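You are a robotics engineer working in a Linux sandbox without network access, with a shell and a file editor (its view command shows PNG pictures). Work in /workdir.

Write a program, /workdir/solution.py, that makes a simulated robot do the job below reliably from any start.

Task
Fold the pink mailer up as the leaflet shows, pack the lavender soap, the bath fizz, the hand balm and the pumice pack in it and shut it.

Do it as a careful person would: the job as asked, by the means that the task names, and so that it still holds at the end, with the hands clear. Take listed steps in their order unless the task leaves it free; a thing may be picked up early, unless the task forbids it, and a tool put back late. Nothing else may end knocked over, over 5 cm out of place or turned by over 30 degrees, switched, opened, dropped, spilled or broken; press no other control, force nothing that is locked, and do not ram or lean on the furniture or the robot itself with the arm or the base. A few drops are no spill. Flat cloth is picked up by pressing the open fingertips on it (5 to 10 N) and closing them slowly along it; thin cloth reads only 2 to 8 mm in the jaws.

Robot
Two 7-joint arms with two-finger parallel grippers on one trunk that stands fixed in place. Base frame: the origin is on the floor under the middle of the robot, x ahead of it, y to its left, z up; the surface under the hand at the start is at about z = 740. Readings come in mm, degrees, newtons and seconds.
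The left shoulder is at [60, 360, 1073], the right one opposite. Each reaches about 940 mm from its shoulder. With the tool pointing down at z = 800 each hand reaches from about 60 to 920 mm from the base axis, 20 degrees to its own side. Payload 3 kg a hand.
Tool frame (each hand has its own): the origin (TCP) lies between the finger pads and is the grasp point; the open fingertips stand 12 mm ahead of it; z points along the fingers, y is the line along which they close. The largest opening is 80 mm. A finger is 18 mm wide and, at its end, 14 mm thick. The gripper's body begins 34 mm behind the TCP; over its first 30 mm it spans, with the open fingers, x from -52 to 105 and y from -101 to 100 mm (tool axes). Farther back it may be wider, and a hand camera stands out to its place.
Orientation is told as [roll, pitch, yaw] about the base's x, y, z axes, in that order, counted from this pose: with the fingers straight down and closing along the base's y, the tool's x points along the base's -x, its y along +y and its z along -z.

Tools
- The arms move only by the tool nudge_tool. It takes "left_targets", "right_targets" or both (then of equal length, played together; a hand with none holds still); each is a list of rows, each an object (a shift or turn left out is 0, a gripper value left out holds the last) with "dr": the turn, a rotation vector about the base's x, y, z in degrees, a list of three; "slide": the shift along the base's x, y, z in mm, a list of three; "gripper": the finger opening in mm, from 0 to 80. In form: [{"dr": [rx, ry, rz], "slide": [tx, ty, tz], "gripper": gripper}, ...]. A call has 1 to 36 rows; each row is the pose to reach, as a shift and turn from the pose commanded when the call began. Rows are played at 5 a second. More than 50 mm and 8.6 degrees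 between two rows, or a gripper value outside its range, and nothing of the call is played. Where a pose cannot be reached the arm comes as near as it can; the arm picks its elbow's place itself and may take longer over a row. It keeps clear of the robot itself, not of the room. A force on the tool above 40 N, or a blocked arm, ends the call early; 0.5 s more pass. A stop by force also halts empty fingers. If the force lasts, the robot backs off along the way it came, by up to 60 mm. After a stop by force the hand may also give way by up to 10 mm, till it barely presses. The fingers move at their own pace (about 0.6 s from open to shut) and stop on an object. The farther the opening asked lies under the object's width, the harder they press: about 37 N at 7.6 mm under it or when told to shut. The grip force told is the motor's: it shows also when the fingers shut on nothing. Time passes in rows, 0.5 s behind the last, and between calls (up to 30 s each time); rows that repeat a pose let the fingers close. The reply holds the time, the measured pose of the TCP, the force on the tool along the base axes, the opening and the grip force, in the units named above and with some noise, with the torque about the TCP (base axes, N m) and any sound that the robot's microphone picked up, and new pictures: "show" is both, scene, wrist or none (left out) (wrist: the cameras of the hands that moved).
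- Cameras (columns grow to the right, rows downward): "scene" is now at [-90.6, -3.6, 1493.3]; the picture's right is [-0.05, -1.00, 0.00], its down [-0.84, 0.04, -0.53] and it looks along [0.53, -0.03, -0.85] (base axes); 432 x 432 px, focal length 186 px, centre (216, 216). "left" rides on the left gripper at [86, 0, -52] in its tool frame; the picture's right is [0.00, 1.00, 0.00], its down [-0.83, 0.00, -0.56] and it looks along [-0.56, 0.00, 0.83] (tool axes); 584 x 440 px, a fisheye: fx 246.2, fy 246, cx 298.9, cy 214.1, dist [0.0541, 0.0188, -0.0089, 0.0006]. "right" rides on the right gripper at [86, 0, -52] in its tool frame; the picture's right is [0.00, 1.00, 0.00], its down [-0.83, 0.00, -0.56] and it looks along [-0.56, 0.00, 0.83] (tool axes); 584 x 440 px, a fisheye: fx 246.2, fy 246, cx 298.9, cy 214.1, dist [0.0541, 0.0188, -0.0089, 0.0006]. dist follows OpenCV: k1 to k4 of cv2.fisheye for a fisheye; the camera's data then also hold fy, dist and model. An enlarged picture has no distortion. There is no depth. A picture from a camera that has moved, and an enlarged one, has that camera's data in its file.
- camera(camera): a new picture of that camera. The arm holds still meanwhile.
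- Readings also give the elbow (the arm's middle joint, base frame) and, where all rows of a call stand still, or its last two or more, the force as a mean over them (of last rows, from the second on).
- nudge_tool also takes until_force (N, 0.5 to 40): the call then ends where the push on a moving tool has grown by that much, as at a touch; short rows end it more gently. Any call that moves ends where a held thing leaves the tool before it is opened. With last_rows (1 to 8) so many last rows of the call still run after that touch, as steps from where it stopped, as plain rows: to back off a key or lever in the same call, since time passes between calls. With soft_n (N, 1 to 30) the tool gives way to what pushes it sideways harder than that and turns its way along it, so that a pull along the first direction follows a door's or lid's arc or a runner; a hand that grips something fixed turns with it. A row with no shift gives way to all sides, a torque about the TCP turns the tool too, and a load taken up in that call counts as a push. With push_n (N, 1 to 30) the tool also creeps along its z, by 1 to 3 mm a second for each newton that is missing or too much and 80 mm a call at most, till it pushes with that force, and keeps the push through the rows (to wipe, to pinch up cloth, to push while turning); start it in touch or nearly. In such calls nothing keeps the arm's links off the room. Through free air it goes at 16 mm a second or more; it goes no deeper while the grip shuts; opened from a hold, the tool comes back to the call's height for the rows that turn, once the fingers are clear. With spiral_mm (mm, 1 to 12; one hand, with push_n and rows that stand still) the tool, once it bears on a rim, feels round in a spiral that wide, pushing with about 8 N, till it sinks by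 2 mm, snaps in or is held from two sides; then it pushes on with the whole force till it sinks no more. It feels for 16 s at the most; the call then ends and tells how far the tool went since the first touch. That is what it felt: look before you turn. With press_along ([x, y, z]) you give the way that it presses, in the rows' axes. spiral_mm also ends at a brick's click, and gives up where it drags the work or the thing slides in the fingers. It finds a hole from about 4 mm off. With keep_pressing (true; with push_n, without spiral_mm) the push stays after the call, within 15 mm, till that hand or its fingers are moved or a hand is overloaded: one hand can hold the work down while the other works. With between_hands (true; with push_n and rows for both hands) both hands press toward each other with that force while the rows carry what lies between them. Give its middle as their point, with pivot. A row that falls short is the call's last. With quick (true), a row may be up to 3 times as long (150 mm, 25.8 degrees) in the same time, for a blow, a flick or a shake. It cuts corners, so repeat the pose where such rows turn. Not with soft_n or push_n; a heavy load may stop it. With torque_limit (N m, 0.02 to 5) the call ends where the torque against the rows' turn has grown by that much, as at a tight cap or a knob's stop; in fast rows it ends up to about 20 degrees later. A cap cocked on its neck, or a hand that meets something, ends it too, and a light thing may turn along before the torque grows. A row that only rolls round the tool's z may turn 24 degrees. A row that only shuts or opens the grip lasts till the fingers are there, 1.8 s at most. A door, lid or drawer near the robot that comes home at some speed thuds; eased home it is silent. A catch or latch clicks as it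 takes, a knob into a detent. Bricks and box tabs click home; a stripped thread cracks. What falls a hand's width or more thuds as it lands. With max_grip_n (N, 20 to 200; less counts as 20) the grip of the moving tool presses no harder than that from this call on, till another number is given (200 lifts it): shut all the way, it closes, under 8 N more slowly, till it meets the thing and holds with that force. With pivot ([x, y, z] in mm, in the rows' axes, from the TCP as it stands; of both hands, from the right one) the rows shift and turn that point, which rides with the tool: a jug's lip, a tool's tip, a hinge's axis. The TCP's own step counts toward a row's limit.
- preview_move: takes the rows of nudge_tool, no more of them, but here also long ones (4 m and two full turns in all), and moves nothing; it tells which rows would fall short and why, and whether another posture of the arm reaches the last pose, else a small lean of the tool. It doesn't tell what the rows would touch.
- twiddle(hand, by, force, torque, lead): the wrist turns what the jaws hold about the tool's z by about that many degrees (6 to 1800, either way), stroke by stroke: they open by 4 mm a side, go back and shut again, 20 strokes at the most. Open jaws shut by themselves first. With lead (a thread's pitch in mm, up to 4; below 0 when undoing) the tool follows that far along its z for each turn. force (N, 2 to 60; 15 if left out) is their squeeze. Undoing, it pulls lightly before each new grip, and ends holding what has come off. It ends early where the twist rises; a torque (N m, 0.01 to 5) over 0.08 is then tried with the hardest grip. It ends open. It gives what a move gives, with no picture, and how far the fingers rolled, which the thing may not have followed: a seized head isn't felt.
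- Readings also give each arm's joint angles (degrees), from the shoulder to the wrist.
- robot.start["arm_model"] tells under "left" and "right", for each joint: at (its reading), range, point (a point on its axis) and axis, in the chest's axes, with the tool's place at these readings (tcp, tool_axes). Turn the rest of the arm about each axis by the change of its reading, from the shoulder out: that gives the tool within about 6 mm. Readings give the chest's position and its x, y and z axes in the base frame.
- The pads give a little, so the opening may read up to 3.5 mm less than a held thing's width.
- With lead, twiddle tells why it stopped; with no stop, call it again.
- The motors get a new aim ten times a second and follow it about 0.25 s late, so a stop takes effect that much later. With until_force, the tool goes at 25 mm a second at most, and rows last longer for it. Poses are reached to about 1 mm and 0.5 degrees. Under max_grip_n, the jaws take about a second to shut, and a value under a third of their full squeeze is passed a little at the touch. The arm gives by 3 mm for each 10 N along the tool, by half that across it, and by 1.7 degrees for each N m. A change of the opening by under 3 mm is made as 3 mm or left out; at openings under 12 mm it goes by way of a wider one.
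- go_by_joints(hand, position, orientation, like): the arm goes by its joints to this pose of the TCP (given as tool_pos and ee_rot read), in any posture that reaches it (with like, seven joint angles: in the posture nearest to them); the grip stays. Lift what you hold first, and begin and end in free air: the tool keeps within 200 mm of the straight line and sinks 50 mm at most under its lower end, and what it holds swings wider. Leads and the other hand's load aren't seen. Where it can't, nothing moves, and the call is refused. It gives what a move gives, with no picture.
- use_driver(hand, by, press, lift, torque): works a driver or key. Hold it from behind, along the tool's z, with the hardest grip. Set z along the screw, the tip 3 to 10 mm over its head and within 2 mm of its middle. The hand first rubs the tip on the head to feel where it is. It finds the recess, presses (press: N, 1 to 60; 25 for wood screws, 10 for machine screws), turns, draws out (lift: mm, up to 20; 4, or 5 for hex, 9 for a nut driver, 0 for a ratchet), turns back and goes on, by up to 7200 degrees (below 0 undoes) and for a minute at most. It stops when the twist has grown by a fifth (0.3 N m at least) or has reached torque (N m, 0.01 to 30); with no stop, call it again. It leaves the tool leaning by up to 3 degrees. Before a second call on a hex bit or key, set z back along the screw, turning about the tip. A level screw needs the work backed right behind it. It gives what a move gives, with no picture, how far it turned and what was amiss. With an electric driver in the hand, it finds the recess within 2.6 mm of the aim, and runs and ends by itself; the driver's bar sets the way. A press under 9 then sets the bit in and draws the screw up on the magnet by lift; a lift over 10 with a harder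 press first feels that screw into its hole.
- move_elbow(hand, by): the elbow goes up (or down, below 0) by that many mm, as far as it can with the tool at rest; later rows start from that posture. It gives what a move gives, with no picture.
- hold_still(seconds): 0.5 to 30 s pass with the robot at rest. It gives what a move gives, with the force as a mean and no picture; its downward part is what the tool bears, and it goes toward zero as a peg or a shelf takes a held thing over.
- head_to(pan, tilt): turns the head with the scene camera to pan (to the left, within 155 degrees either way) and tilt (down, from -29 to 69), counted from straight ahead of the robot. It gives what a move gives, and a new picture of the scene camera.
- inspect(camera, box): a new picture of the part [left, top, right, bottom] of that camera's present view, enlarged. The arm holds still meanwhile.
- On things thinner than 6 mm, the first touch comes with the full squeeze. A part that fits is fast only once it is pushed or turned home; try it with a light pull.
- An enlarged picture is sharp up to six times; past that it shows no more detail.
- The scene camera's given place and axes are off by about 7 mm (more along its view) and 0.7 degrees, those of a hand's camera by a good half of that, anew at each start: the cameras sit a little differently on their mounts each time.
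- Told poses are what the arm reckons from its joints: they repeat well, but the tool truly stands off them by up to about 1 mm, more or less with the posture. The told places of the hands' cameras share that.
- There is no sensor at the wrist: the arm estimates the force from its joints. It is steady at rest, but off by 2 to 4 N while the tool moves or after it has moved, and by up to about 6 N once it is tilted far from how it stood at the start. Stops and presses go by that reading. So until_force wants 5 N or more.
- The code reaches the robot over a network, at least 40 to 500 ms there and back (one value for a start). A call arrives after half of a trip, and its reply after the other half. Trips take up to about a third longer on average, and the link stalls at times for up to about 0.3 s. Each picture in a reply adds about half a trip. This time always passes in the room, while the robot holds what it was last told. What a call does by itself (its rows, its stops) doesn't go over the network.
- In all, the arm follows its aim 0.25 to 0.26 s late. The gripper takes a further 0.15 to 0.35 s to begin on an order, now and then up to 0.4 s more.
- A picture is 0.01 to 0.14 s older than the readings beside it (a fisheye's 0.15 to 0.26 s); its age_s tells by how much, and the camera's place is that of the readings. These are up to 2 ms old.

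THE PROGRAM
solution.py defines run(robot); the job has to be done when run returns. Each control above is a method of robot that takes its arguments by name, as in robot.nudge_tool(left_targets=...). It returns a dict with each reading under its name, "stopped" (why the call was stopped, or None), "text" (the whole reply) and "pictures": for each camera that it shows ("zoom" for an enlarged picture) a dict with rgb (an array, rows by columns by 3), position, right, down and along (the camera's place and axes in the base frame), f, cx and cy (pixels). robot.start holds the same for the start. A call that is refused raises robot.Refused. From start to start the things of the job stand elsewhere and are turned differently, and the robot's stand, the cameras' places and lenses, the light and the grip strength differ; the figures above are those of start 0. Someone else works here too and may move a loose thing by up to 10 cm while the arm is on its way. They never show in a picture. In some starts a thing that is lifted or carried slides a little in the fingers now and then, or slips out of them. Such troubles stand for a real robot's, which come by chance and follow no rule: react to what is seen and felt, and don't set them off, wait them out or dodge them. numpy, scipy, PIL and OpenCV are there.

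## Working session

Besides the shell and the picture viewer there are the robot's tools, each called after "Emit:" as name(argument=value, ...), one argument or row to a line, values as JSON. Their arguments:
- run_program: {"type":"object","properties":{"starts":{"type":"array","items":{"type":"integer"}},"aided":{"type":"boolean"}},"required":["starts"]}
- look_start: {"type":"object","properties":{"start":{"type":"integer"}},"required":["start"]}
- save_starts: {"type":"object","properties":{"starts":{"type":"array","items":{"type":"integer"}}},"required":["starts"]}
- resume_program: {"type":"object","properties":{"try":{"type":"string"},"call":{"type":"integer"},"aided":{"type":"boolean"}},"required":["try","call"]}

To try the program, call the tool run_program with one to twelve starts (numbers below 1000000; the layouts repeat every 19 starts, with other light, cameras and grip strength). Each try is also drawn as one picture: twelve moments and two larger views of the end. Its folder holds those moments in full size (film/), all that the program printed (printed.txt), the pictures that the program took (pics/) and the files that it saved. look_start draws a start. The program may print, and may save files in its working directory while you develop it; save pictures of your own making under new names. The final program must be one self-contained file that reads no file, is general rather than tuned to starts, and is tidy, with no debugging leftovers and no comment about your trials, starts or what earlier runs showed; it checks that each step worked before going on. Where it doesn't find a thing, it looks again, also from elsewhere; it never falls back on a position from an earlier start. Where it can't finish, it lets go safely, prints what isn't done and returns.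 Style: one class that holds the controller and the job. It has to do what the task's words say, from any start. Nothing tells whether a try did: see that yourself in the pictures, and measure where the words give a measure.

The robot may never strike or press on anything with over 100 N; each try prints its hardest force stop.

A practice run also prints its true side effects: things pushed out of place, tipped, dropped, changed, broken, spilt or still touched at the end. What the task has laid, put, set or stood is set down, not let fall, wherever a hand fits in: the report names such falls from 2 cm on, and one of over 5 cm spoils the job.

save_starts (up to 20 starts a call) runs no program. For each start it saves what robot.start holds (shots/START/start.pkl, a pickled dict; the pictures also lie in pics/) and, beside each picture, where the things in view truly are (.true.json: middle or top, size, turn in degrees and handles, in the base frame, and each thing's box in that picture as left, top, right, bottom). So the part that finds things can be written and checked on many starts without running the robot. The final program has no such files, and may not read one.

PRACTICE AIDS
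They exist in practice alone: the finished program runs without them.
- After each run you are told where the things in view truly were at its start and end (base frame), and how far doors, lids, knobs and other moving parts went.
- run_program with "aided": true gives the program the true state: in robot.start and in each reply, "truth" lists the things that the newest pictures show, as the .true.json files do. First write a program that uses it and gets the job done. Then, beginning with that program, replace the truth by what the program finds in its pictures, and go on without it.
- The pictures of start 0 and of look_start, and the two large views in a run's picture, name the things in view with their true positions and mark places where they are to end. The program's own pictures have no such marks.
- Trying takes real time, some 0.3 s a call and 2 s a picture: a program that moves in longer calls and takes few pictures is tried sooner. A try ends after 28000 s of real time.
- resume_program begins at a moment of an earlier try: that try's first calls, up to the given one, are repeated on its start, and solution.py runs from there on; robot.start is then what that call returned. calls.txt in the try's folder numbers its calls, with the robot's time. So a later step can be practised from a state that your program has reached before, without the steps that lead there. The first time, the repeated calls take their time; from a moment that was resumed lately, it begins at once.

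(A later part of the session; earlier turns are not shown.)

Emit:
run_program(
  starts=[0,1,2,3,5,8,10,13,14,16,18,4],
  aided=true,
)

```text
start 0: the program ran to its end; ended at 223 s after 131 calls; force stops 4, the hardest at 40 N; side effects: none; picture: runs/061_start0/film.png
truly, at the start (base frame, mm): pink mailer middle [569.0, 51.0, 741.0], turned 107.0 degrees; lavender soap middle [646.0, 360.0, 749.0], turned -19.0 degrees; pink mailer inside top [565.0, 50.0, 743.0], turned 107.0 degrees; bath fizz middle [756.0, 259.0, 749.0], turned -115.0 degrees; hand balm middle [773.0, -296.0, 749.0], turned -80.0 degrees; pumice pack middle [549.0, -321.0, 749.0], turned 126.0 degrees; pink mailer left inner wall middle [626.0, -132.0, 741.0], turned to -0.0 degrees (shut 90.0, open 0.0); pink mailer right inner wall middle [511.0, 233.0, 741.0], turned to 0.0 degrees (shut 90.0, open 0.0); pink mailer right wall top middle [521.0, 203.0, 741.0], turned to -0.0 degrees (shut 90.0, open 0.0); pink mailer right outer wall middle [530.0, 173.0, 741.0], turned to -0.0 degrees (shut 90.0, open 0.0); pink mailer left wall top middle [616.0, -102.0, 741.0], turned to -0.0 degrees (shut 90.0, open 0.0); pink mailer left back ear middle [528.0, -85.0, 741.0], turned to 0.0 degrees (shut 90.0, open 0.0); pink mailer right back ear middle [458.0, 139.0, 741.0], turned to 0.0 degrees (shut 90.0, open 0.0); pink mailer left outer wall middle [607.0, -71.0, 741.0], turned to -0.0 degrees (shut 90.0, open 0.0); pink mailer left lid wing middle [449.0, -100.0, 741.0], turned to 0.0 degrees (shut 90.0, open 0.0); pink mailer right front ear middle [609.0, 187.0, 741.0], turned to -0.0 degrees (shut 90.0, open 0.0)
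truly, at the end (base frame, mm): pink mailer middle [541.0, 38.0, 742.0], turned -179.0 degrees; lavender soap middle [517.0, 470.0, 749.0], turned 0.0 degrees; pink mailer inside top [541.0, 34.0, 743.0], turned -179.0 degrees; bath fizz middle [612.0, 469.0, 749.0], turned 180.0 degrees; hand balm middle [612.0, -470.0, 749.0], turned -180.0 degrees; pumice pack middle [518.0, -470.0, 749.0], turned -180.0 degrees; pink mailer tuck flap middle [543.0, -46.0, 922.0], turned to 1.0 degrees (shut 90.0, open 0.0); pink mailer right lid wing middle [435.0, -34.0, 848.0], turned to 0.1 degrees (shut 90.0, open 0.0); pink mailer right front ear middle [423.0, 91.0, 769.0], turned to -1.1 degrees (shut 90.0, open 0.0); pink mailer lid middle [543.0, -31.0, 848.0], turned to -2.4 degrees (shut 90.0, open 0.0); pink mailer front wall middle [540.0, 93.0, 770.0], turned to 84.4 degrees (shut 90.0, open 0.0); pink mailer right back ear middle [425.0, -20.0, 769.0], turned to -0.8 degrees (shut 90.0, open 0.0); pink mailer right outer wall middle [414.0, 36.0, 742.0], turned to -0.0 degrees (shut 90.0, open 0.0); pink mailer left lid wing middle [651.0, -30.0, 848.0], turned to 0.0 degrees (shut 90.0, open 0.0); pink mailer right wall top middle [382.0, 35.0, 741.0], turned to 0.0 degrees (shut 90.0, open 0.0); pink mailer left front ear middle [658.0, 95.0, 769.0], turned to -1.1 degrees (shut 90.0, open 0.0)
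truly, parts that move: pink mailer left inner wall turns from 90 (shut) to 0 (open) degrees: -0 at the start, -0 to -0 on the way, 0 at the end; pink mailer right inner wall turns from 90 (shut) to 0 (open) degrees: 0 at the start, 0 to 0 on the way, -0 at the end; pink mailer right wall top turns from 90 (shut) to 0 (open) degrees: -0 at the start, -0 to -0 on the way, 0 at the end; pink mailer right outer wall turns from 90 (shut) to 0 (open) degrees: -0 at the start, -0 to 3.1 on the way, -0 at the end; pink mailer left wall top turns from 90 (shut) to 0 (open) degrees: -0 at the start, -0 to -0 on the way, 0 at the end; pink mailer left back ear turns from 90 (shut) to 0 (open) degrees: 0 at the start, -14.6 to 0 on the way, -0.8 at the end; pink mailer right back ear turns from 90 (shut) to 0 (open) degrees: 0 at the start, -14.6 to 0 on the way, -0.8 at the end; pink mailer left outer wall turns from 90 (shut) to 0 (open) degrees: -0 at the start, -0 to 2.7 on the way, 0.1 at the end
Could not turn the mailer round: stopped in row 12 (right hand): the force on the tool passed its limit at 40 N (the readings are from after the stop) (hand on the other arm); the commanded pose is now the measured one
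Could not turn the mailer round: stopped in row 12 (right hand): the force on the tool passed its limit at 40 N (the readings are from after the stop) (hand on the other arm); the commanded pose is now the measured one
Could not turn the mailer round: stopped in row 12 (right hand): the force on the tool passed its limit at 40 N (the readings are from after the stop) (hand on the other arm); the commanded pose is now the measured one
Could not turn the mailer round: stopped in row 12 (right hand): the force on the tool passed its limit at 40 N (the readings are from after the stop) (hand on the other arm); the commanded pose is now the measured one
Not done: turn the mailer round; fold up the first side; fold up the second side; pack the lavender soap; pack the bath fizz; pack the hand balm; pack the pumice pack; crease the wings and the tuck; shut the lid
t=223

start 1: the program ran to its end; ended at 407 s after 244 calls; force stops 4, the hardest at 48 N; side effects: none; picture: runs/061_start1/film.png
truly, at the start (base frame, mm): pink mailer middle [458.0, -13.0, 741.0], turned -99.0 degrees; lavender soap middle [377.0, 383.0, 749.0], turned 70.0 degrees; pink mailer inside top [462.0, -14.0, 743.0], turned -99.0 degrees; bath fizz middle [613.0, 408.0, 749.0], turned -116.0 degrees; hand balm middle [554.0, -239.0, 749.0], turned 6.0 degrees; pumice pack middle [454.0, -289.0, 749.0], turned 140.0 degrees; pink mailer left inner wall middle [488.0, 175.0, 741.0], turned to -0.0 degrees (shut 90.0, open 0.0); pink mailer left wall top middle [483.0, 144.0, 741.0], turned to -0.0 degrees (shut 90.0, open 0.0); pink mailer left outer wall middle [478.0, 112.0, 741.0], turned to -0.0 degrees (shut 90.0, open 0.0); pink mailer right back ear middle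 [518.0, -142.0, 741.0], turned to 0.0 degrees (shut 90.0, open 0.0); pink mailer right lid wing middle [599.0, -145.0, 741.0], turned to 0.0 degrees (shut 90.0, open 0.0); pink mailer left back ear middle [555.0, 90.0, 741.0], turned to 0.0 degrees (shut 90.0, open 0.0); pink mailer left front ear middle [399.0, 115.0, 741.0], turned to -0.0 degrees (shut 90.0, open 0.0); pink mailer back wall middle [538.0, -26.0, 741.0], turned to -0.0 degrees (shut 90.0, open 0.0); mailer leaflet middle [810.0, -122.0, 873.0], turned -110.0 degrees; pink mailer lid middle [616.0, -39.0, 741.0], turned to -0.0 degrees (shut 90.0, open 0.0)
truly, at the end (base frame, mm): pink mailer middle [464.0, -44.0, 741.0], turned -94.0 degrees; lavender soap middle [515.0, 470.0, 749.0], turned 0.0 degrees; pink mailer inside top [468.0, -45.0, 743.0], turned -94.0 degrees; bath fizz middle [613.0, 408.0, 749.0], turned -116.0 degrees; hand balm middle [517.0, -470.0, 749.0], turned 0.0 degrees; pumice pack middle [614.0, -470.0, 749.0], turned -180.0 degrees; pink mailer right lid wing middle [544.0, -158.0, 844.0], turned to -0.2 degrees (shut 90.0, open 0.0); pink mailer right inner wall middle [452.0, -235.0, 744.0], turned to 1.1 degrees (shut 90.0, open 0.0); pink mailer right front ear middle [397.0, -157.0, 768.0], turned to -10.3 degrees (shut 90.0, open 0.0); pink mailer right wall top middle [454.0, -204.0, 742.0], turned to 1.0 degrees (shut 90.0, open 0.0); pink mailer right back ear middle [517.0, -166.0, 768.0], turned to -0.2 degrees (shut 90.0, open 0.0); pink mailer right outer wall middle [456.0, -172.0, 742.0], turned to 0.6 degrees (shut 90.0, open 0.0); pink mailer tuck flap middle [574.0, -52.0, 915.0], turned to 0.9 degrees (shut 90.0, open 0.0); pink mailer left inner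 wall middle [473.0, 79.0, 817.0], turned to 36.0 degrees (shut 90.0, open 0.0); pink mailer left wall top middle [474.0, 92.0, 789.0], turned to 32.3 degrees (shut 90.0, open 0.0); pink mailer left lid wing middle [558.0, 58.0, 844.0], turned to -1.1 degrees (shut 90.0, open 0.0)
truly, parts that move: pink mailer left inner wall turns from 90 (shut) to 0 (open) degrees: -0 at the start, -0 to 111 on the way, 36 at the end; pink mailer left wall top turns from 90 (shut) to 0 (open) degrees: -0 at the start, -0 to 92.8 on the way, 32.3 at the end; pink mailer left outer wall turns from 90 (shut) to 0 (open) degrees: -0 at the start, -0 to 90.5 on the way, 68.3 at the end; pink mailer right back ear turns from 90 (shut) to 0 (open) degrees: 0 at the start, -8.6 to 0.2 on the way, -0.2 at the end; pink mailer right lid wing turns from 90 (shut) to 0 (open) degrees: 0 at the start, -0.3 to 0.2 on the way, -0.2 at the end; pink mailer left back ear turns from 90 (shut) to 0 (open) degrees: 0 at the start, -8.6 to 149.8 on the way, 84 at the end; pink mailer left front ear turns from 90 (shut) to 0 (open) degrees: -0 at the start, -22.3 to 164.7 on the way, 83.8 at the end; pink mailer back wall turns from 90 (shut) to 0 (open) degrees: -0 at the start, -0 to 140.3 on the way, 70.9 at the end
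Could not raise the front and back walls: stopped in row 2 (right hand): the force on the tool passed its limit at 40 N (the readings are from after the stop); the commanded pose is now the measured one
# f07 insist:1149 ok=0 seen 0.34 n628 cpu0.5 at[447 70 -178] err[-1.8 9.3 0.1] fr=45/20(0.0) ba=20/?(0.0) HELPED
# f08 prise_front:847 ok=0 seen 0.14 n608 cpu0.2 at[448 60 -178] err[0.2 -0.6 0.0] fr=20/20(0.2) ba=20/17(0.0) HELPED
Could not fold up the first side: the side has sprung open
Could not fold up the first side: stopped in row 16 (left hand): the force on the tool passed its limit at 48 N (the readings are from after the stop); the commanded pose is now the measured one
# f16 insist:1149 ok=0 seen 0.43 n556 cpu0.3 at[464 2 -90] err[-1.8 17.4 2.2] fr=85/?(0.2) ba=81/?(0.2) li=5/?(0.3) fe-=60/?(0.2) HELPED
Could not fold up the first side: stopped in row 16 (left hand): the force on the tool passed its limit at 48 N (the readings are from after the stop); the commanded pose is now the measured one
Could not fold up the first side: stopped in row 16 (left hand): the force on the tool passed its limit at 48 N (the readings are from after the stop); the commanded pose is now the measured one
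Not done: fold up the first side; fold up the second side; pack the lavender soap; pack the bath fizz; pack the hand balm; pack the pumice pack; crease the wings and the tuck; shut the lid
t=407

start 2: the program ran to its end; ended at 453 s after 234 calls; force stops 4, the hardest at 48 N; side effects: none; picture: runs/061_start2/film.png
truly, at the start (base frame, mm): pink mailer middle [485.0, 48.0, 741.0], turned 122.0 degrees; lavender soap middle [521.0, 231.0, 749.0], turned 129.0 degrees; pink mailer inside top [482.0, 46.0, 743.0], turned 122.0 degrees; bath fizz middle [457.0, 378.0, 749.0], turned 69.0 degrees; hand balm middle [441.0, -362.0, 749.0], turned -98.0 degrees; pumice pack middle [623.0, -234.0, 749.0], turned -143.0 degrees; pink mailer right front ear middle [490.0, 189.0, 741.0], turned to -0.0 degrees (shut 90.0, open 0.0); pink mailer right inner wall middle [384.0, 210.0, 741.0], turned to 0.0 degrees (shut 90.0, open 0.0); pink mailer left inner wall middle [587.0, -114.0, 741.0], turned to -0.0 degrees (shut 90.0, open 0.0); pink mailer right wall top middle [400.0, 183.0, 741.0], turned to -0.0 degrees (shut 90.0, open 0.0); pink mailer left wall top middle [570.0, -87.0, 741.0], turned to -0.0 degrees (shut 90.0, open 0.0); pink mailer left back ear middle [481.0, -93.0, 741.0], turned to 0.0 degrees (shut 90.0, open 0.0); pink mailer right outer wall middle [418.0, 156.0, 741.0], turned to -0.0 degrees (shut 90.0, open 0.0); pink mailer left outer wall middle [553.0, -60.0, 741.0], turned to -0.0 degrees (shut 90.0, open 0.0); pink mailer left lid wing middle [408.0, -128.0, 741.0], turned to 0.0 degrees (shut 90.0, open 0.0); pink mailer left front ear middle [615.0, -9.0, 741.0], turned to -0.0 degrees (shut 90.0, open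 0.0)
truly, at the end (base frame, mm): pink mailer middle [458.0, -48.0, 741.0], turned -93.0 degrees; lavender soap middle [613.0, 469.0, 749.0], turned -180.0 degrees; pink mailer inside top [462.0, -48.0, 743.0], turned -93.0 degrees; bath fizz middle [520.0, 470.0, 749.0], turned 0.0 degrees; hand balm middle [614.0, -470.0, 749.0], turned -180.0 degrees; pumice pack middle [518.0, -469.0, 749.0], turned 180.0 degrees; pink mailer right lid wing middle [539.0, -161.0, 844.0], turned to 0.9 degrees (shut 90.0, open 0.0); pink mailer right inner wall middle [447.0, -239.0, 744.0], turned to 1.2 degrees (shut 90.0, open 0.0); pink mailer right front ear middle [392.0, -161.0, 768.0], turned to -14.0 degrees (shut 90.0, open 0.0); pink mailer right wall top middle [449.0, -208.0, 742.0], turned to 1.1 degrees (shut 90.0, open 0.0); pink mailer right back ear middle [512.0, -169.0, 767.0], turned to -0.8 degrees (shut 90.0, open 0.0); pink mailer right outer wall middle [451.0, -175.0, 742.0], turned to 0.7 degrees (shut 90.0, open 0.0); pink mailer left inner wall middle [465.0, 80.0, 819.0], turned to 25.3 degrees (shut 90.0, open 0.0); pink mailer tuck flap middle [570.0, -54.0, 914.0], turned to -0.6 degrees (shut 90.0, open 0.0); pink mailer left wall top middle [465.0, 88.0, 789.0], turned to 32.2 degrees (shut 90.0, open 0.0); pink mailer left lid wing middle [551.0, 55.0, 844.0], turned to 0.0 degrees (shut 90.0, open 0.0)
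truly, parts that move: pink mailer right front ear turns from 90 (shut) to 0 (open) degrees: -0 at the start, -29.2 to -0 on the way, -14 at the end; pink mailer right inner wall turns from 90 (shut) to 0 (open) degrees: 0 at the start, 0 to 1.3 on the way, 1.2 at the end; pink mailer left inner wall turns from 90 (shut) to 0 (open) degrees: -0 at the start, -0 to 69.8 on the way, 25.3 at the end; pink mailer right wall top turns from 90 (shut) to 0 (open) degrees: -0 at the start, -0 to 1.2 on the way, 1.1 at the end; pink mailer left wall top turns from 90 (shut) to 0 (open) degrees: -0 at the start, -0 to 85.6 on the way, 32.2 at the end; pink mailer left back ear turns from 90 (shut) to 0 (open) degrees: 0 at the start, -5.8 to 150 on the way, 84.4 at the end; pink mailer right outer wall turns from 90 (shut) to 0 (open) degrees: -0 at the start, -0 to 3.2 on the way, 0.7 at the end; pink mailer left outer wall turns from 90 (shut) to 0 (open) degrees: -0 at the start, -0 to 90.5 on the way, 64.3 at the end
Could not raise the front and back walls: stopped in row 5 (right hand): the force on the tool passed its limit at 40 N (the readings are from after the stop); the commanded pose is now the measured one
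# f07 insist:1149 ok=0 seen 0.46 n534 cpu0.5 at[454 61 179] err[-1.6 9.7 -1.4] fr=45/32(0.3) ba=20/?(0.0) HELPED
# f08 prise_front:847 ok=0 seen 0.17 n560 cpu0.2 at[455 51 181] err[0.1 -0.6 0.0] fr=32/32(0.3) ba=20/18(0.0) HELPED
Could not fold up the first side: stopped in row 5 (left hand): the held thing left the tool; the commanded pose is now the measured one
Could not fold up the first side: stopped in row 16 (left hand): the force on the tool passed its limit at 48 N (the readings are from after the stop); the commanded pose is now the measured one
# f15 insist:1149 ok=0 seen 0.50 n594 cpu0.4 at[463 -3 270] err[-2.7 17.5 2.0] fr=85/?(0.3) ba=81/?(0.1) li=4/?(0.4) fe-=60/?(0.2) be-=77/?(0.1) HELPED
Could not fold up the first side: stopped in row 16 (left hand): the force on the tool passed its limit at 48 N (the readings are from after the stop); the commanded pose is now the measured one
# f16 insist:1149 ok=0 seen 0.54 n587 cpu0.4 at[466 -21 268] err[3.7 14.0 0.4] fr=85/?(0.6) ba=81/?(0.0) li=4/?(0.4) fe-=60/?(0.2) be-=77/?(0.2) HELPED
Could not fold up the first side: stopped in row 16 (left hand): the force on the tool passed its limit at 44 N (the readings are from after the stop); the commanded pose is now the measured one
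Not done: fold up the first side; fold up the second side; pack the lavender soap; pack the bath fizz; pack the hand balm; pack the pumice pack; crease the wings and the tuck; shut the lid
t=453

start 3: the program ran to its end; ended at 225 s after 123 calls; force stops 0; side effects: none; picture: runs/061_start3/film.png
truly, at the start (base frame, mm): pink mailer middle [475.0, -19.0, 741.0], turned -60.0 degrees; lavender soap middle [646.0, 329.0, 749.0], turned 72.0 degrees; pink mailer inside top [479.0, -17.0, 743.0], turned -60.0 degrees; bath fizz middle [508.0, 276.0, 749.0], turned 3.0 degrees; hand balm middle [452.0, -504.0, 749.0], turned 120.0 degrees; pumice pack middle [798.0, -175.0, 749.0], turned -60.0 degrees; pink mailer right wall top middle [555.0, -157.0, 741.0], turned to -0.0 degrees (shut 90.0, open 0.0); pink mailer right inner wall middle [570.0, -185.0, 741.0], turned to -0.0 degrees (shut 90.0, open 0.0); pink mailer right front ear middle [465.0, -160.0, 741.0], turned to -0.0 degrees (shut 90.0, open 0.0); pink mailer right outer wall middle [539.0, -129.0, 741.0], turned to -0.0 degrees (shut 90.0, open 0.0); pink mailer right back ear middle [602.0, -81.0, 741.0], turned to 0.0 degrees (shut 90.0, open 0.0); pink mailer front wall middle [406.0, -58.0, 741.0], turned to 0.0 degrees (shut 90.0, open 0.0); pink mailer back wall middle [546.0, 21.0, 741.0], turned to -0.0 degrees (shut 90.0, open 0.0); pink mailer right lid wing middle [668.0, -33.0, 741.0], turned to 0.0 degrees (shut 90.0, open 0.0); pink mailer left lid wing middle [561.0, 154.0, 741.0], turned to 0.0 degrees (shut 90.0, open 0.0); pink mailer left back ear middle [486.0, 123.0, 741.0], turned to 0.0 degrees (shut 90.0, open 0.0)
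truly, at the end (base frame, mm): pink mailer middle [481.0, -44.0, 742.0], turned -5.0 degrees; lavender soap middle [519.0, 469.0, 749.0], turned 179.0 degrees; pink mailer inside top [482.0, -40.0, 743.0], turned -5.0 degrees; bath fizz middle [613.0, 470.0, 749.0], turned 0.0 degrees; hand balm middle [452.0, -504.0, 749.0], turned 120.0 degrees; pumice pack middle [614.0, -473.0, 749.0], turned 0.0 degrees; pink mailer tuck flap middle [490.0, 44.0, 921.0], turned to 0.9 degrees (shut 90.0, open 0.0); pink mailer left lid wing middle [380.0, 38.0, 848.0], turned to 0.1 degrees (shut 90.0, open 0.0); pink mailer front wall middle [476.0, -98.0, 770.0], turned to 84.7 degrees (shut 90.0, open 0.0); pink mailer lid middle [488.0, 28.0, 847.0], turned to -2.6 degrees (shut 90.0, open 0.0); pink mailer left front ear middle [359.0, -87.0, 769.0], turned to -1.0 degrees (shut 90.0, open 0.0); pink mailer right front ear middle [593.0, -109.0, 769.0], turned to -1.0 degrees (shut 90.0, open 0.0); pink mailer right lid wing middle [596.0, 18.0, 848.0], turned to 0.0 degrees (shut 90.0, open 0.0); pink mailer left back ear middle [370.0, 23.0, 769.0], turned to -0.5 degrees (shut 90.0, open 0.0); pink mailer back wall middle [487.0, 12.0, 770.0], turned to 80.2 degrees (shut 90.0, open 0.0); pink mailer left outer wall middle [354.0, -32.0, 741.0], turned to -0.0 degrees (shut 90.0, open 0.0)
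truly, parts that move: pink mailer right wall top turns from 90 (shut) to 0 (open) degrees: -0 at the start, -0 to -0 on the way, 0 at the end; pink mailer right inner wall turns from 90 (shut) to 0 (open) degrees: -0 at the start, -0 to -0 on the way, 0 at the end; pink mailer right front ear turns from 90 (shut) to 0 (open) degrees: -0 at the start, -12.2 to -0 on the way, -1 at the end; pink mailer right outer wall turns from 90 (shut) to 0 (open) degrees: -0 at the start, -0 to 2.6 on the way, 0.1 at the end; pink mailer right back ear turns from 90 (shut) to 0 (open) degrees: 0 at the start, -11.6 to 0 on the way, -0.5 at the end; pink mailer front wall turns from 90 (shut) to 0 (open) degrees: 0 at the start, 0 to 142.2 on the way, 84.7 at the end; pink mailer back wall turns from 90 (shut) to 0 (open) degrees: -0 at the start, -0 to 141.7 on the way, 80.2 at the end; pink mailer right lid wing turns from 90 (shut) to 0 (open) degrees: 0 at the start, 0 to 0 on the way, 0 at the end
Could not turn the mailer round: the left hand could not reach its pose
Could not turn the mailer round: the left hand could not reach its pose
Could not turn the mailer round: the left hand could not reach its pose
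Could not turn the mailer round: the left hand could not reach its pose
Not done: turn the mailer round; fold up the first side; fold up the second side; pack the lavender soap; pack the bath fizz; pack the hand balm; pack the pumice pack; crease the wings and the tuck; shut the lid
t=225

start 5: the program ran to its end; ended at 367 s after 227 calls; force stops 3, the hardest at 44 N; side effects: none; picture: runs/061_start5/film.png
truly, at the start (base frame, mm): pink mailer middle [631.0, 36.0, 741.0], turned 66.0 degrees; lavender soap middle [552.0, 272.0, 749.0], turned -159.0 degrees; pink mailer inside top [627.0, 38.0, 743.0], turned 66.0 degrees; bath fizz middle [444.0, 354.0, 749.0], turned -60.0 degrees; hand balm middle [511.0, -295.0, 749.0], turned 135.0 degrees; pumice pack middle [424.0, -102.0, 749.0], turned 116.0 degrees; pink mailer left inner wall middle [552.0, -138.0, 741.0], turned to -0.0 degrees (shut 90.0, open 0.0); pink mailer right lid wing middle [530.0, 201.0, 741.0], turned to 0.0 degrees (shut 90.0, open 0.0); pink mailer left wall top middle [565.0, -109.0, 741.0], turned to -0.0 degrees (shut 90.0, open 0.0); pink mailer left outer wall middle [579.0, -80.0, 741.0], turned to -0.0 degrees (shut 90.0, open 0.0); pink mailer left back ear middle [511.0, -38.0, 741.0], turned to 0.0 degrees (shut 90.0, open 0.0); pink mailer tuck flap middle [417.0, 133.0, 741.0], turned to -0.0 degrees (shut 90.0, open 0.0); pink mailer right back ear middle [607.0, 176.0, 741.0], turned to 0.0 degrees (shut 90.0, open 0.0); pink mailer lid middle [486.0, 102.0, 741.0], turned to -0.0 degrees (shut 90.0, open 0.0); pink mailer left front ear middle [655.0, -103.0, 741.0], turned to -0.0 degrees (shut 90.0, open 0.0); pink mailer left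 lid wing middle [441.0, 3.0, 741.0], turned to 0.0 degrees (shut 90.0, open 0.0)
truly, at the end (base frame, mm): pink mailer middle [471.0, 58.0, 741.0], turned -85.0 degrees; lavender soap middle [616.0, 470.0, 749.0], turned -180.0 degrees; pink mailer inside top [475.0, 59.0, 743.0], turned -85.0 degrees; bath fizz middle [517.0, 470.0, 749.0], turned 0.0 degrees; hand balm middle [516.0, -470.0, 749.0], turned -180.0 degrees; pumice pack middle [611.0, -470.0, 749.0], turned -180.0 degrees; pink mailer left lid wing middle [551.0, 174.0, 842.0], turned to -0.2 degrees (shut 90.0, open 0.0); pink mailer left inner wall middle [454.0, 249.0, 743.0], turned to 1.1 degrees (shut 90.0, open 0.0); pink mailer left front ear middle [404.0, 170.0, 769.0], turned to -0.9 degrees (shut 90.0, open 0.0); pink mailer left wall top middle [456.0, 218.0, 742.0], turned to 1.0 degrees (shut 90.0, open 0.0); pink mailer left back ear middle [521.0, 181.0, 767.0], turned to -1.1 degrees (shut 90.0, open 0.0); pink mailer left outer wall middle [459.0, 185.0, 742.0], turned to 0.5 degrees (shut 90.0, open 0.0); pink mailer tuck flap middle [591.0, 69.0, 911.0], turned to 0.9 degrees (shut 90.0, open 0.0); pink mailer lid middle [561.0, 67.0, 842.0], turned to -4.2 degrees (shut 90.0, open 0.0); pink mailer right inner wall middle [482.0, -62.0, 815.0], turned to 41.7 degrees (shut 90.0, open 0.0); pink mailer right wall top middle [484.0, -78.0, 789.0], turned to 35.4 degrees (shut 90.0, open 0.0)
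truly, parts that move: pink mailer left inner wall turns from 90 (shut) to 0 (open) degrees: -0 at the start, -0 to 1.3 on the way, 1.1 at the end; pink mailer right lid wing turns from 90 (shut) to 0 (open) degrees: 0 at the start, -6.2 to 0.1 on the way, -1.1 at the end; pink mailer left wall top turns from 90 (shut) to 0 (open) degrees: -0 at the start, -0 to 1.2 on the way, 1 at the end; pink mailer left outer wall turns from 90 (shut) to 0 (open) degrees: -0 at the start, -0 to 3.1 on the way, 0.5 at the end; pink mailer left back ear turns from 90 (shut) to 0 (open) degrees: 0 at the start, -10.3 to 0.5 on the way, -1.1 at the end; pink mailer tuck flap turns from 90 (shut) to 0 (open) degrees: -0 at the start, -0 to 1.7 on the way, 0.9 at the end; pink mailer right back ear turns from 90 (shut) to 0 (open) degrees: 0 at the start, -10.3 to 148.1 on the way, 83.2 at the end; pink mailer lid turns from 90 (shut) to 0 (open) degrees: -0 at the start, -25.2 to 9.3 on the way, -4.2 at the end
Could not turn the mailer round: the left hand could not reach its pose
# f13 check_side:1016 ok=0 seen 0.44 n538 cpu0.2 at[474 -0 -89] err[-0.4 -1.2 -0.9] fr=88/?(0.1) ba=90/?(0.0) li=-2/?(0.3) HELPED
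Could not fold up the first side: the side has sprung open
# f14 insist:1149 ok=0 seen 0.45 n539 cpu0.2 at[474 1 -88] err[0.0 0.0 0.0] fr=88/?(0.2) ba=90/?(0.1) li=-2/?(0.3) HELPED
Could not fold up the first side: stopped in row 16 (right hand): the force on the tool passed its limit at 42 N (the readings are from after the stop); the commanded pose is now the measured one
Could not fold up the first side: stopped in row 16 (right hand): the force on the tool passed its limit at 43 N (the readings are from after the stop); the commanded pose is now the measured one
Could not fold up the first side: stopped in row 16 (right hand): the force on the tool passed its limit at 44 N (the readings are from after the stop); the commanded pose is now the measured one
Not done: fold up the first side; fold up the second side; pack the lavender soap; pack the bath fizz; pack the hand balm; pack the pumice pack; crease the wings and the tuck; shut the lid
t=367

start 8: the program ran to its end; ended at 331 s after 188 calls; force stops 4, the hardest at 43 N; side effects: none; picture: runs/061_start8/film.png
truly, at the start (base frame, mm): pink mailer middle [509.0, 28.0, 741.0], turned -34.0 degrees; lavender soap middle [390.0, 298.0, 749.0], turned -178.0 degrees; pink mailer inside top [512.0, 32.0, 743.0], turned -34.0 degrees; bath fizz middle [521.0, 315.0, 749.0], turned -41.0 degrees; hand balm middle [631.0, -325.0, 749.0], turned 176.0 degrees; pumice pack middle [399.0, -323.0, 749.0], turned 9.0 degrees; pink mailer tuck flap middle [640.0, 223.0, 741.0], turned to -0.0 degrees (shut 90.0, open 0.0); pink mailer lid middle [598.0, 161.0, 741.0], turned to -0.0 degrees (shut 90.0, open 0.0); pink mailer left lid wing middle [508.0, 221.0, 741.0], turned to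 0.0 degrees (shut 90.0, open 0.0); pink mailer right front ear middle [563.0, -103.0, 741.0], turned to -0.0 degrees (shut 90.0, open 0.0); pink mailer right lid wing middle [688.0, 101.0, 741.0], turned to 0.0 degrees (shut 90.0, open 0.0); pink mailer back wall middle [554.0, 95.0, 741.0], turned to -0.0 degrees (shut 90.0, open 0.0); pink mailer right inner wall middle [668.0, -78.0, 741.0], turned to -0.0 degrees (shut 90.0, open 0.0); pink mailer left back ear middle [456.0, 159.0, 741.0], turned to 0.0 degrees (shut 90.0, open 0.0); pink mailer right wall top middle [642.0, -61.0, 741.0], turned to -0.0 degrees (shut 90.0, open 0.0); pink mailer right outer wall middle [615.0, -43.0, 741.0], turned to -0.0 degrees (shut 90.0, open 0.0)
truly, at the end (base frame, mm): pink mailer middle [471.0, -114.0, 741.0], turned 1.0 degrees; lavender soap middle [518.0, 469.0, 749.0], turned -180.0 degrees; pink mailer inside top [471.0, -110.0, 743.0], turned 1.0 degrees; bath fizz middle [611.0, 469.0, 749.0], turned 0.0 degrees; hand balm middle [517.0, -471.0, 749.0], turned 180.0 degrees; pumice pack middle [613.0, -471.0, 749.0], turned 0.0 degrees; pink mailer front wall middle [472.0, -166.0, 770.0], turned to 88.3 degrees (shut 90.0, open 0.0); pink mailer left front ear middle [355.0, -174.0, 769.0], turned to -12.9 degrees (shut 90.0, open 0.0); pink mailer right front ear middle [589.0, -169.0, 769.0], turned to -12.9 degrees (shut 90.0, open 0.0); pink mailer tuck flap middle [467.0, 16.0, 880.0], turned to -11.6 degrees (shut 90.0, open 0.0); pink mailer left outer wall middle [343.0, -117.0, 742.0], turned to 0.0 degrees (shut 90.0, open 0.0); pink mailer left wall top middle [311.0, -118.0, 742.0], turned to 0.0 degrees (shut 90.0, open 0.0); pink mailer left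 inner wall middle [279.0, -119.0, 742.0], turned to -0.0 degrees (shut 90.0, open 0.0); pink mailer lid middle [468.0, 0.0, 807.0], turned to 65.9 degrees (shut 90.0, open 0.0); pink mailer right outer wall middle [598.0, -111.0, 742.0], turned to 0.0 degrees (shut 90.0, open 0.0); pink mailer left lid wing middle [360.0, -2.0, 807.0], turned to 0.1 degrees (shut 90.0, open 0.0)
truly, parts that move: pink mailer tuck flap turns from 90 (shut) to 0 (open) degrees: -0 at the start, -13 to 8.3 on the way, -11.6 at the end; pink mailer lid turns from 90 (shut) to 0 (open) degrees: -0 at the start, -0.2 to 120.9 on the way, 65.9 at the end; pink mailer left lid wing turns from 90 (shut) to 0 (open) degrees: 0 at the start, 0 to 0.1 on the way, 0.1 at the end; pink mailer right front ear turns from 90 (shut) to 0 (open) degrees: -0 at the start, -27.8 to -0 on the way, -12.9 at the end; pink mailer right lid wing turns from 90 (shut) to 0 (open) degrees: 0 at the start, 0 to 0 on the way, 0 at the end; pink mailer back wall turns from 90 (shut) to 0 (open) degrees: -0 at the start, -0 to 56.1 on the way, 15.7 at the end; pink mailer right inner wall turns from 90 (shut) to 0 (open) degrees: -0 at the start, -0 to -0 on the way, 0 at the end; pink mailer left back ear turns from 90 (shut) to 0 (open) degrees: 0 at the start, 0 to 0.1 on the way, 0.1 at the end
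Could not raise the front and back walls: stopped in row 5 (left hand): the force on the tool passed its limit at 40 N (the readings are from after the stop); the commanded pose is now the measured one
# f07 insist:1149 ok=0 seen 0.16 n594 cpu0.5 at[458 -62 -1] err[-1.8 -10.8 0.0] fr=45/31(0.3) ba=20/17(0.0) HELPED
# f08 prise_front:847 ok=0 seen 0.16 n565 cpu0.2 at[460 -51 -1] err[0.0 0.0 0.0] fr=31/31(0.3) ba=17/17(0.0) HELPED
Could not raise the front and back walls: stopped in row 17 (left hand): the force on the tool passed its limit at 40 N (the readings are from after the stop); the commanded pose is now the measured one
# f09 insist:1149 ok=0 seen 0.38 n593 cpu0.5 at[460 -43 -1] err[-1.8 7.0 -0.0] fr=45/31(0.3) ba=20/13(0.0) HELPED
# f10 prise_front:847 ok=1 seen 0.46 n563 cpu0.2 at[463 -52 -1] err[1.0 -1.8 0.1] fr=41/31(0.3) ba=0/13(0.0) HELPED
Could not raise the front and back walls: stopped in row 8 (right hand): the force on the tool passed its limit at 40 N (the readings are from after the stop); the commanded pose is now the measured one
# f11 insist:1149 ok=0 seen 0.25 n605 cpu0.5 at[462 -50 -1] err[-1.0 -6.9 0.3] fr=45/31(0.3) ba=20/13(0.0) HELPED
# f12 prise_front:847 ok=1 seen 0.48 n572 cpu0.2 at[464 -45 -1] err[0.7 -1.7 0.0] fr=41/31(0.3) ba=0/13(0.0) HELPED
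Could not raise the front and back walls: stopped in row 5 (left hand): the force on the tool passed its limit at 43 N (the readings are from after the stop); the commanded pose is now the measured one
Not done: raise the front and back walls; turn the mailer round; fold up the first side; fold up the second side; pack the lavender soap; pack the bath fizz; pack the hand balm; pack the pumice pack; crease the wings and the tuck; shut the lid
t=331

start 10: the program ran to its end; ended at 565 s after 340 calls; force stops 2, the hardest at 40 N; side effects: none; picture: runs/061_start10/film.png
truly, at the start (base frame, mm): pink mailer middle [343.0, -81.0, 741.0], turned -103.0 degrees; lavender soap middle [294.0, 126.0, 749.0], turned 62.0 degrees; pink mailer inside top [347.0, -82.0, 743.0], turned -103.0 degrees; bath fizz middle [459.0, 368.0, 749.0], turned 99.0 degrees; hand balm middle [460.0, -460.0, 749.0], turned -175.0 degrees; pumice pack middle [515.0, -324.0, 749.0], turned 74.0 degrees; mailer leaflet middle [768.0, -75.0, 873.0], turned -103.0 degrees; pink mailer right lid wing middle [473.0, -224.0, 741.0], turned to 0.0 degrees (shut 90.0, open 0.0); pink mailer left lid wing middle [523.0, -13.0, 741.0], turned to 0.0 degrees (shut 90.0, open 0.0); pink mailer right back ear middle [393.0, -214.0, 741.0], turned to 0.0 degrees (shut 90.0, open 0.0); pink mailer left back ear middle [447.0, 15.0, 741.0], turned to 0.0 degrees (shut 90.0, open 0.0); pink mailer right inner wall middle [299.0, -268.0, 741.0], turned to -0.0 degrees (shut 90.0, open 0.0); pink mailer right wall top middle [306.0, -237.0, 741.0], turned to -0.0 degrees (shut 90.0, open 0.0); pink mailer left inner wall middle [387.0, 105.0, 741.0], turned to -0.0 degrees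 (shut 90.0, open 0.0); pink mailer right outer wall middle [313.0, -206.0, 741.0], turned to -0.0 degrees (shut 90.0, open 0.0); pink mailer left wall top middle [380.0, 74.0, 741.0], turned to -0.0 degrees (shut 90.0, open 0.0)
truly, at the end (base frame, mm): pink mailer middle [445.0, 2.0, 741.0], turned -88.0 degrees; pink mailer left wall top middle [441.0, 97.0, 800.0], turned to 90.3 degrees (shut 90.0, open 0.0); pink mailer right wall top middle [448.0, -93.0, 799.0], turned to 90.7 degrees (shut 90.0, open 0.0); pink mailer left outer wall middle [441.0, 101.0, 771.0], turned to 89.5 degrees (shut 90.0, open 0.0); pink mailer right outer wall middle [448.0, -96.0, 771.0], turned to 89.5 degrees (shut 90.0, open 0.0); pink mailer left inner wall middle [441.0, 94.0, 771.0], turned to 89.0 degrees (shut 90.0, open 0.0); pink mailer left lid wing middle [443.0, 87.0, 776.0], turned to 97.6 degrees (shut 90.0, open 0.0); pink mailer right inner wall middle [448.0, -89.0, 771.0], turned to 88.6 degrees (shut 90.0, open 0.0); pink mailer right lid wing middle [449.0, -80.0, 777.0], turned to 103.3 degrees (shut 90.0, open 0.0); pink mailer lid middle [445.0, 2.0, 797.0], turned to 91.5 degrees (shut 90.0, open 0.0); pink mailer front wall middle [393.0, 0.0, 770.0], turned to 89.2 degrees (shut 90.0, open 0.0); pink mailer tuck flap middle [396.0, 1.0, 769.0], turned to 88.0 degrees (shut 90.0, open 0.0); pink mailer back wall middle [495.0, 4.0, 771.0], turned to 91.2 degrees (shut 90.0, open 0.0)
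truly, parts that move: pink mailer right lid wing turns from 90 (shut) to 0 (open) degrees: 0 at the start, -0.6 to 172 on the way, 103.3 at the end; pink mailer left lid wing turns from 90 (shut) to 0 (open) degrees: 0 at the start, -5.9 to 170.6 on the way, 97.6 at the end; pink mailer right back ear turns from 90 (shut) to 0 (open) degrees: 0 at the start, -7.3 to 145.5 on the way, 89.5 at the end; pink mailer left back ear turns from 90 (shut) to 0 (open) degrees: 0 at the start, -7.3 to 149.5 on the way, 89.4 at the end; pink mailer right inner wall turns from 90 (shut) to 0 (open) degrees: -0 at the start, -0 to 100.2 on the way, 88.6 at the end; pink mailer right wall top turns from 90 (shut) to 0 (open) degrees: -0 at the start, -0 to 99.1 on the way, 90.7 at the end; pink mailer left inner wall turns from 90 (shut) to 0 (open) degrees: -0 at the start, -0 to 105.3 on the way, 89 at the end; pink mailer right outer wall turns from 90 (shut) to 0 (open) degrees: -0 at the start, -0 to 90.4 on the way, 89.5 at the end
Could not raise the front and back walls: stopped in row 7 (left hand): the force on the tool passed its limit at 40 N (the readings are from after the stop); the commanded pose is now the measured one
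Could not raise the front and back walls: stopped in row 8 (left hand): the force on the tool passed its limit at 40 N (the readings are from after the stop); the commanded pose is now the measured one
Could not pack the lavender soap: the lavender soap is not between the fingers
# f25 fold_flaps:1091 ok=1 seen 0.61 n597 cpu0.7 at[455 1 -90] err[0.8 0.8 -0.1] fr=89/?(0.9) ba=90/?(0.0) li=-3/?(0.7) tu=88/55(0.4) wi+=104/104(0.3) wi-=96/98(0.4) HELPED
The mailer is folded, packed and shut.
t=564

start 13: the program ran to its end; ended at 331 s after 192 calls; force stops 3, the hardest at 49 N; side effects: none; picture: runs/061_start13/film.png
truly, at the start (base frame, mm): pink mailer middle [586.0, 15.0, 741.0], turned -122.0 degrees; lavender soap middle [518.0, 279.0, 749.0], turned -26.0 degrees; pink mailer inside top [589.0, 13.0, 743.0], turned -122.0 degrees; bath fizz middle [675.0, 409.0, 749.0], turned 59.0 degrees; hand balm middle [583.0, -277.0, 749.0], turned 21.0 degrees; pumice pack middle [576.0, -360.0, 749.0], turned 49.0 degrees; pink mailer right inner wall middle [483.0, -146.0, 741.0], turned to 0.0 degrees (shut 90.0, open 0.0); pink mailer right wall top middle [500.0, -120.0, 741.0], turned to -0.0 degrees (shut 90.0, open 0.0); pink mailer right outer wall middle [517.0, -92.0, 741.0], turned to -0.0 degrees (shut 90.0, open 0.0); pink mailer right back ear middle [590.0, -126.0, 741.0], turned to 0.0 degrees (shut 90.0, open 0.0); pink mailer right front ear middle [456.0, -41.0, 741.0], turned to -0.0 degrees (shut 90.0, open 0.0); pink mailer right lid wing middle [663.0, -162.0, 741.0], turned to 0.0 degrees (shut 90.0, open 0.0); pink mailer back wall middle [654.0, -28.0, 741.0], turned to -0.0 degrees (shut 90.0, open 0.0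); pink mailer front wall middle [518.0, 58.0, 741.0], turned to 0.0 degrees (shut 90.0, open 0.0); pink mailer left front ear middle [582.0, 157.0, 741.0], turned to -0.0 degrees (shut 90.0, open 0.0); pink mailer lid middle [720.0, -70.0, 741.0], turned to -0.0 degrees (shut 90.0, open 0.0)
truly, at the end (base frame, mm): pink mailer middle [519.0, -45.0, 741.0], turned -96.0 degrees; lavender soap middle [519.0, 470.0, 749.0], turned 0.0 degrees; pink mailer inside top [523.0, -45.0, 743.0], turned -96.0 degrees; bath fizz middle [675.0, 409.0, 749.0], turned 59.0 degrees; hand balm middle [617.0, -470.0, 749.0], turned 0.0 degrees; pumice pack middle [521.0, -470.0, 749.0], turned 0.0 degrees; pink mailer right lid wing middle [599.0, -162.0, 842.0], turned to -0.1 degrees (shut 90.0, open 0.0); pink mailer right inner wall middle [498.0, -235.0, 743.0], turned to 1.1 degrees (shut 90.0, open 0.0); pink mailer right front ear middle [448.0, -155.0, 768.0], turned to -1.0 degrees (shut 90.0, open 0.0); pink mailer right wall top middle [501.0, -204.0, 742.0], turned to 1.0 degrees (shut 90.0, open 0.0); pink mailer right outer wall middle [505.0, -171.0, 742.0], turned to 0.2 degrees (shut 90.0, open 0.0); pink mailer right back ear middle [567.0, -168.0, 767.0], turned to -1.0 degrees (shut 90.0, open 0.0); pink mailer left inner wall middle [533.0, 83.0, 818.0], turned to 24.0 degrees (shut 90.0, open 0.0); pink mailer left wall top middle [534.0, 92.0, 788.0], turned to 37.5 degrees (shut 90.0, open 0.0); pink mailer tuck flap middle [643.0, -58.0, 909.0], turned to -1.3 degrees (shut 90.0, open 0.0); pink mailer lid middle [611.0, -55.0, 841.0], turned to -4.8 degrees (shut 90.0, open 0.0)
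truly, parts that move: pink mailer right inner wall turns from 90 (shut) to 0 (open) degrees: 0 at the start, 0 to 1.3 on the way, 1.1 at the end; pink mailer right wall top turns from 90 (shut) to 0 (open) degrees: -0 at the start, -0 to 1.2 on the way, 1 at the end; pink mailer right outer wall turns from 90 (shut) to 0 (open) degrees: -0 at the start, -0 to 2.7 on the way, 0.2 at the end; pink mailer right back ear turns from 90 (shut) to 0 (open) degrees: 0 at the start, -8.3 to 0 on the way, -1 at the end; pink mailer right front ear turns from 90 (shut) to 0 (open) degrees: -0 at the start, -9.1 to -0 on the way, -1 at the end; pink mailer right lid wing turns from 90 (shut) to 0 (open) degrees: 0 at the start, -0.1 to 0.7 on the way, -0.1 at the end; pink mailer back wall turns from 90 (shut) to 0 (open) degrees: -0 at the start, -0 to 140.1 on the way, 69.9 at the end; pink mailer front wall turns from 90 (shut) to 0 (open) degrees: 0 at the start, 0 to 140.9 on the way, 75.7 at the end
Could not fold up the first side: stopped in row 5 (left hand): the held thing left the tool; the commanded pose is now the measured one
# f12 insist:1149 ok=0 seen 0.35 n653 cpu0.2 at[525 2 -90] err[4.3 2.7 3.0] fr=82/?(0.0) ba=92/?(0.1) li=-5/?(0.1) fe-=84/86(0.1) be-=85/?(0.1) HELPED
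Could not fold up the first side: stopped in row 16 (left hand): the force on the tool passed its limit at 49 N (the readings are from after the stop); the commanded pose is now the measured one
Could not fold up the first side: stopped in row 16 (left hand): the force on the tool passed its limit at 47 N (the readings are from after the stop); the commanded pose is now the measured one
Could not fold up the first side: stopped in row 16 (left hand): the force on the tool passed its limit at 48 N (the readings are from after the stop); the commanded pose is now the measured one
Not done: fold up the first side; fold up the second side; pack the lavender soap; pack the bath fizz; pack the hand balm; pack the pumice pack; crease the wings and the tuck; shut the lid
t=331

start 14: the program ran to its end; ended at 226 s after 122 calls; force stops 0; side effects: none; picture: runs/061_start14/film.png
truly, at the start (base frame, mm): pink mailer middle [576.0, -143.0, 741.0], turned 59.0 degrees; lavender soap middle [444.0, 363.0, 749.0], turned -24.0 degrees; pink mailer inside top [573.0, -141.0, 743.0], turned 59.0 degrees; bath fizz middle [522.0, 152.0, 749.0], turned 16.0 degrees; hand balm middle [381.0, -276.0, 749.0], turned -27.0 degrees; pumice pack middle [515.0, -481.0, 749.0], turned 13.0 degrees; pink mailer left inner wall middle [477.0, -306.0, 741.0], turned to -0.0 degrees (shut 90.0, open 0.0); pink mailer right lid wing middle [496.0, 33.0, 741.0], turned to 0.0 degrees (shut 90.0, open 0.0); pink mailer left wall top middle [493.0, -279.0, 741.0], turned to -0.0 degrees (shut 90.0, open 0.0); pink mailer left outer wall middle [510.0, -251.0, 741.0], turned to -0.0 degrees (shut 90.0, open 0.0); pink mailer right back ear middle [570.0,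 -1.0, 741.0], turned to 0.0 degrees (shut 90.0, open 0.0); pink mailer left back ear middle [448.0, -202.0, 741.0], turned to 0.0 degrees (shut 90.0, open 0.0); pink mailer left front ear middle [583.0, -284.0, 741.0], turned to -0.0 degrees (shut 90.0, open 0.0); pink mailer lid middle [440.0, -60.0, 741.0], turned to -0.0 degrees (shut 90.0, open 0.0); pink mailer tuck flap middle [376.0, -20.0, 741.0], turned to -0.0 degrees (shut 90.0, open 0.0); pink mailer back wall middle [508.0, -101.0, 741.0], turned to -0.0 degrees (shut 90.0, open 0.0)
truly, at the end (base frame, mm): pink mailer middle [466.0, -54.0, 741.0], turned 1.0 degrees; lavender soap middle [518.0, 470.0, 749.0], turned -1.0 degrees; pink mailer inside top [466.0, -50.0, 743.0], turned 1.0 degrees; bath fizz middle [613.0, 470.0, 749.0], turned 0.0 degrees; hand balm middle [613.0, -469.0, 749.0], turned 0.0 degrees; pumice pack middle [515.0, -481.0, 749.0], turned 13.0 degrees; pink mailer tuck flap middle [465.0, 33.0, 921.0], turned to 1.1 degrees (shut 90.0, open 0.0); pink mailer front wall middle [466.0, -108.0, 770.0], turned to 85.0 degrees (shut 90.0, open 0.0); pink mailer left front ear middle [349.0, -110.0, 769.0], turned to -1.0 degrees (shut 90.0, open 0.0); pink mailer lid middle [465.0, 18.0, 847.0], turned to -2.8 degrees (shut 90.0, open 0.0); pink mailer left lid wing middle [357.0, 16.0, 848.0], turned to 0.1 degrees (shut 90.0, open 0.0); pink mailer right front ear middle [584.0, -107.0, 769.0], turned to -1.0 degrees (shut 90.0, open 0.0); pink mailer right lid wing middle [573.0, 19.0, 848.0], turned to 0.1 degrees (shut 90.0, open 0.0); pink mailer left outer wall middle [338.0, -56.0, 742.0], turned to 0.0 degrees (shut 90.0, open 0.0); pink mailer left wall top middle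 [306.0, -57.0, 742.0], turned to 0.0 degrees (shut 90.0, open 0.0); pink mailer back wall middle [465.0, 2.0, 770.0], turned to 80.4 degrees (shut 90.0, open 0.0)
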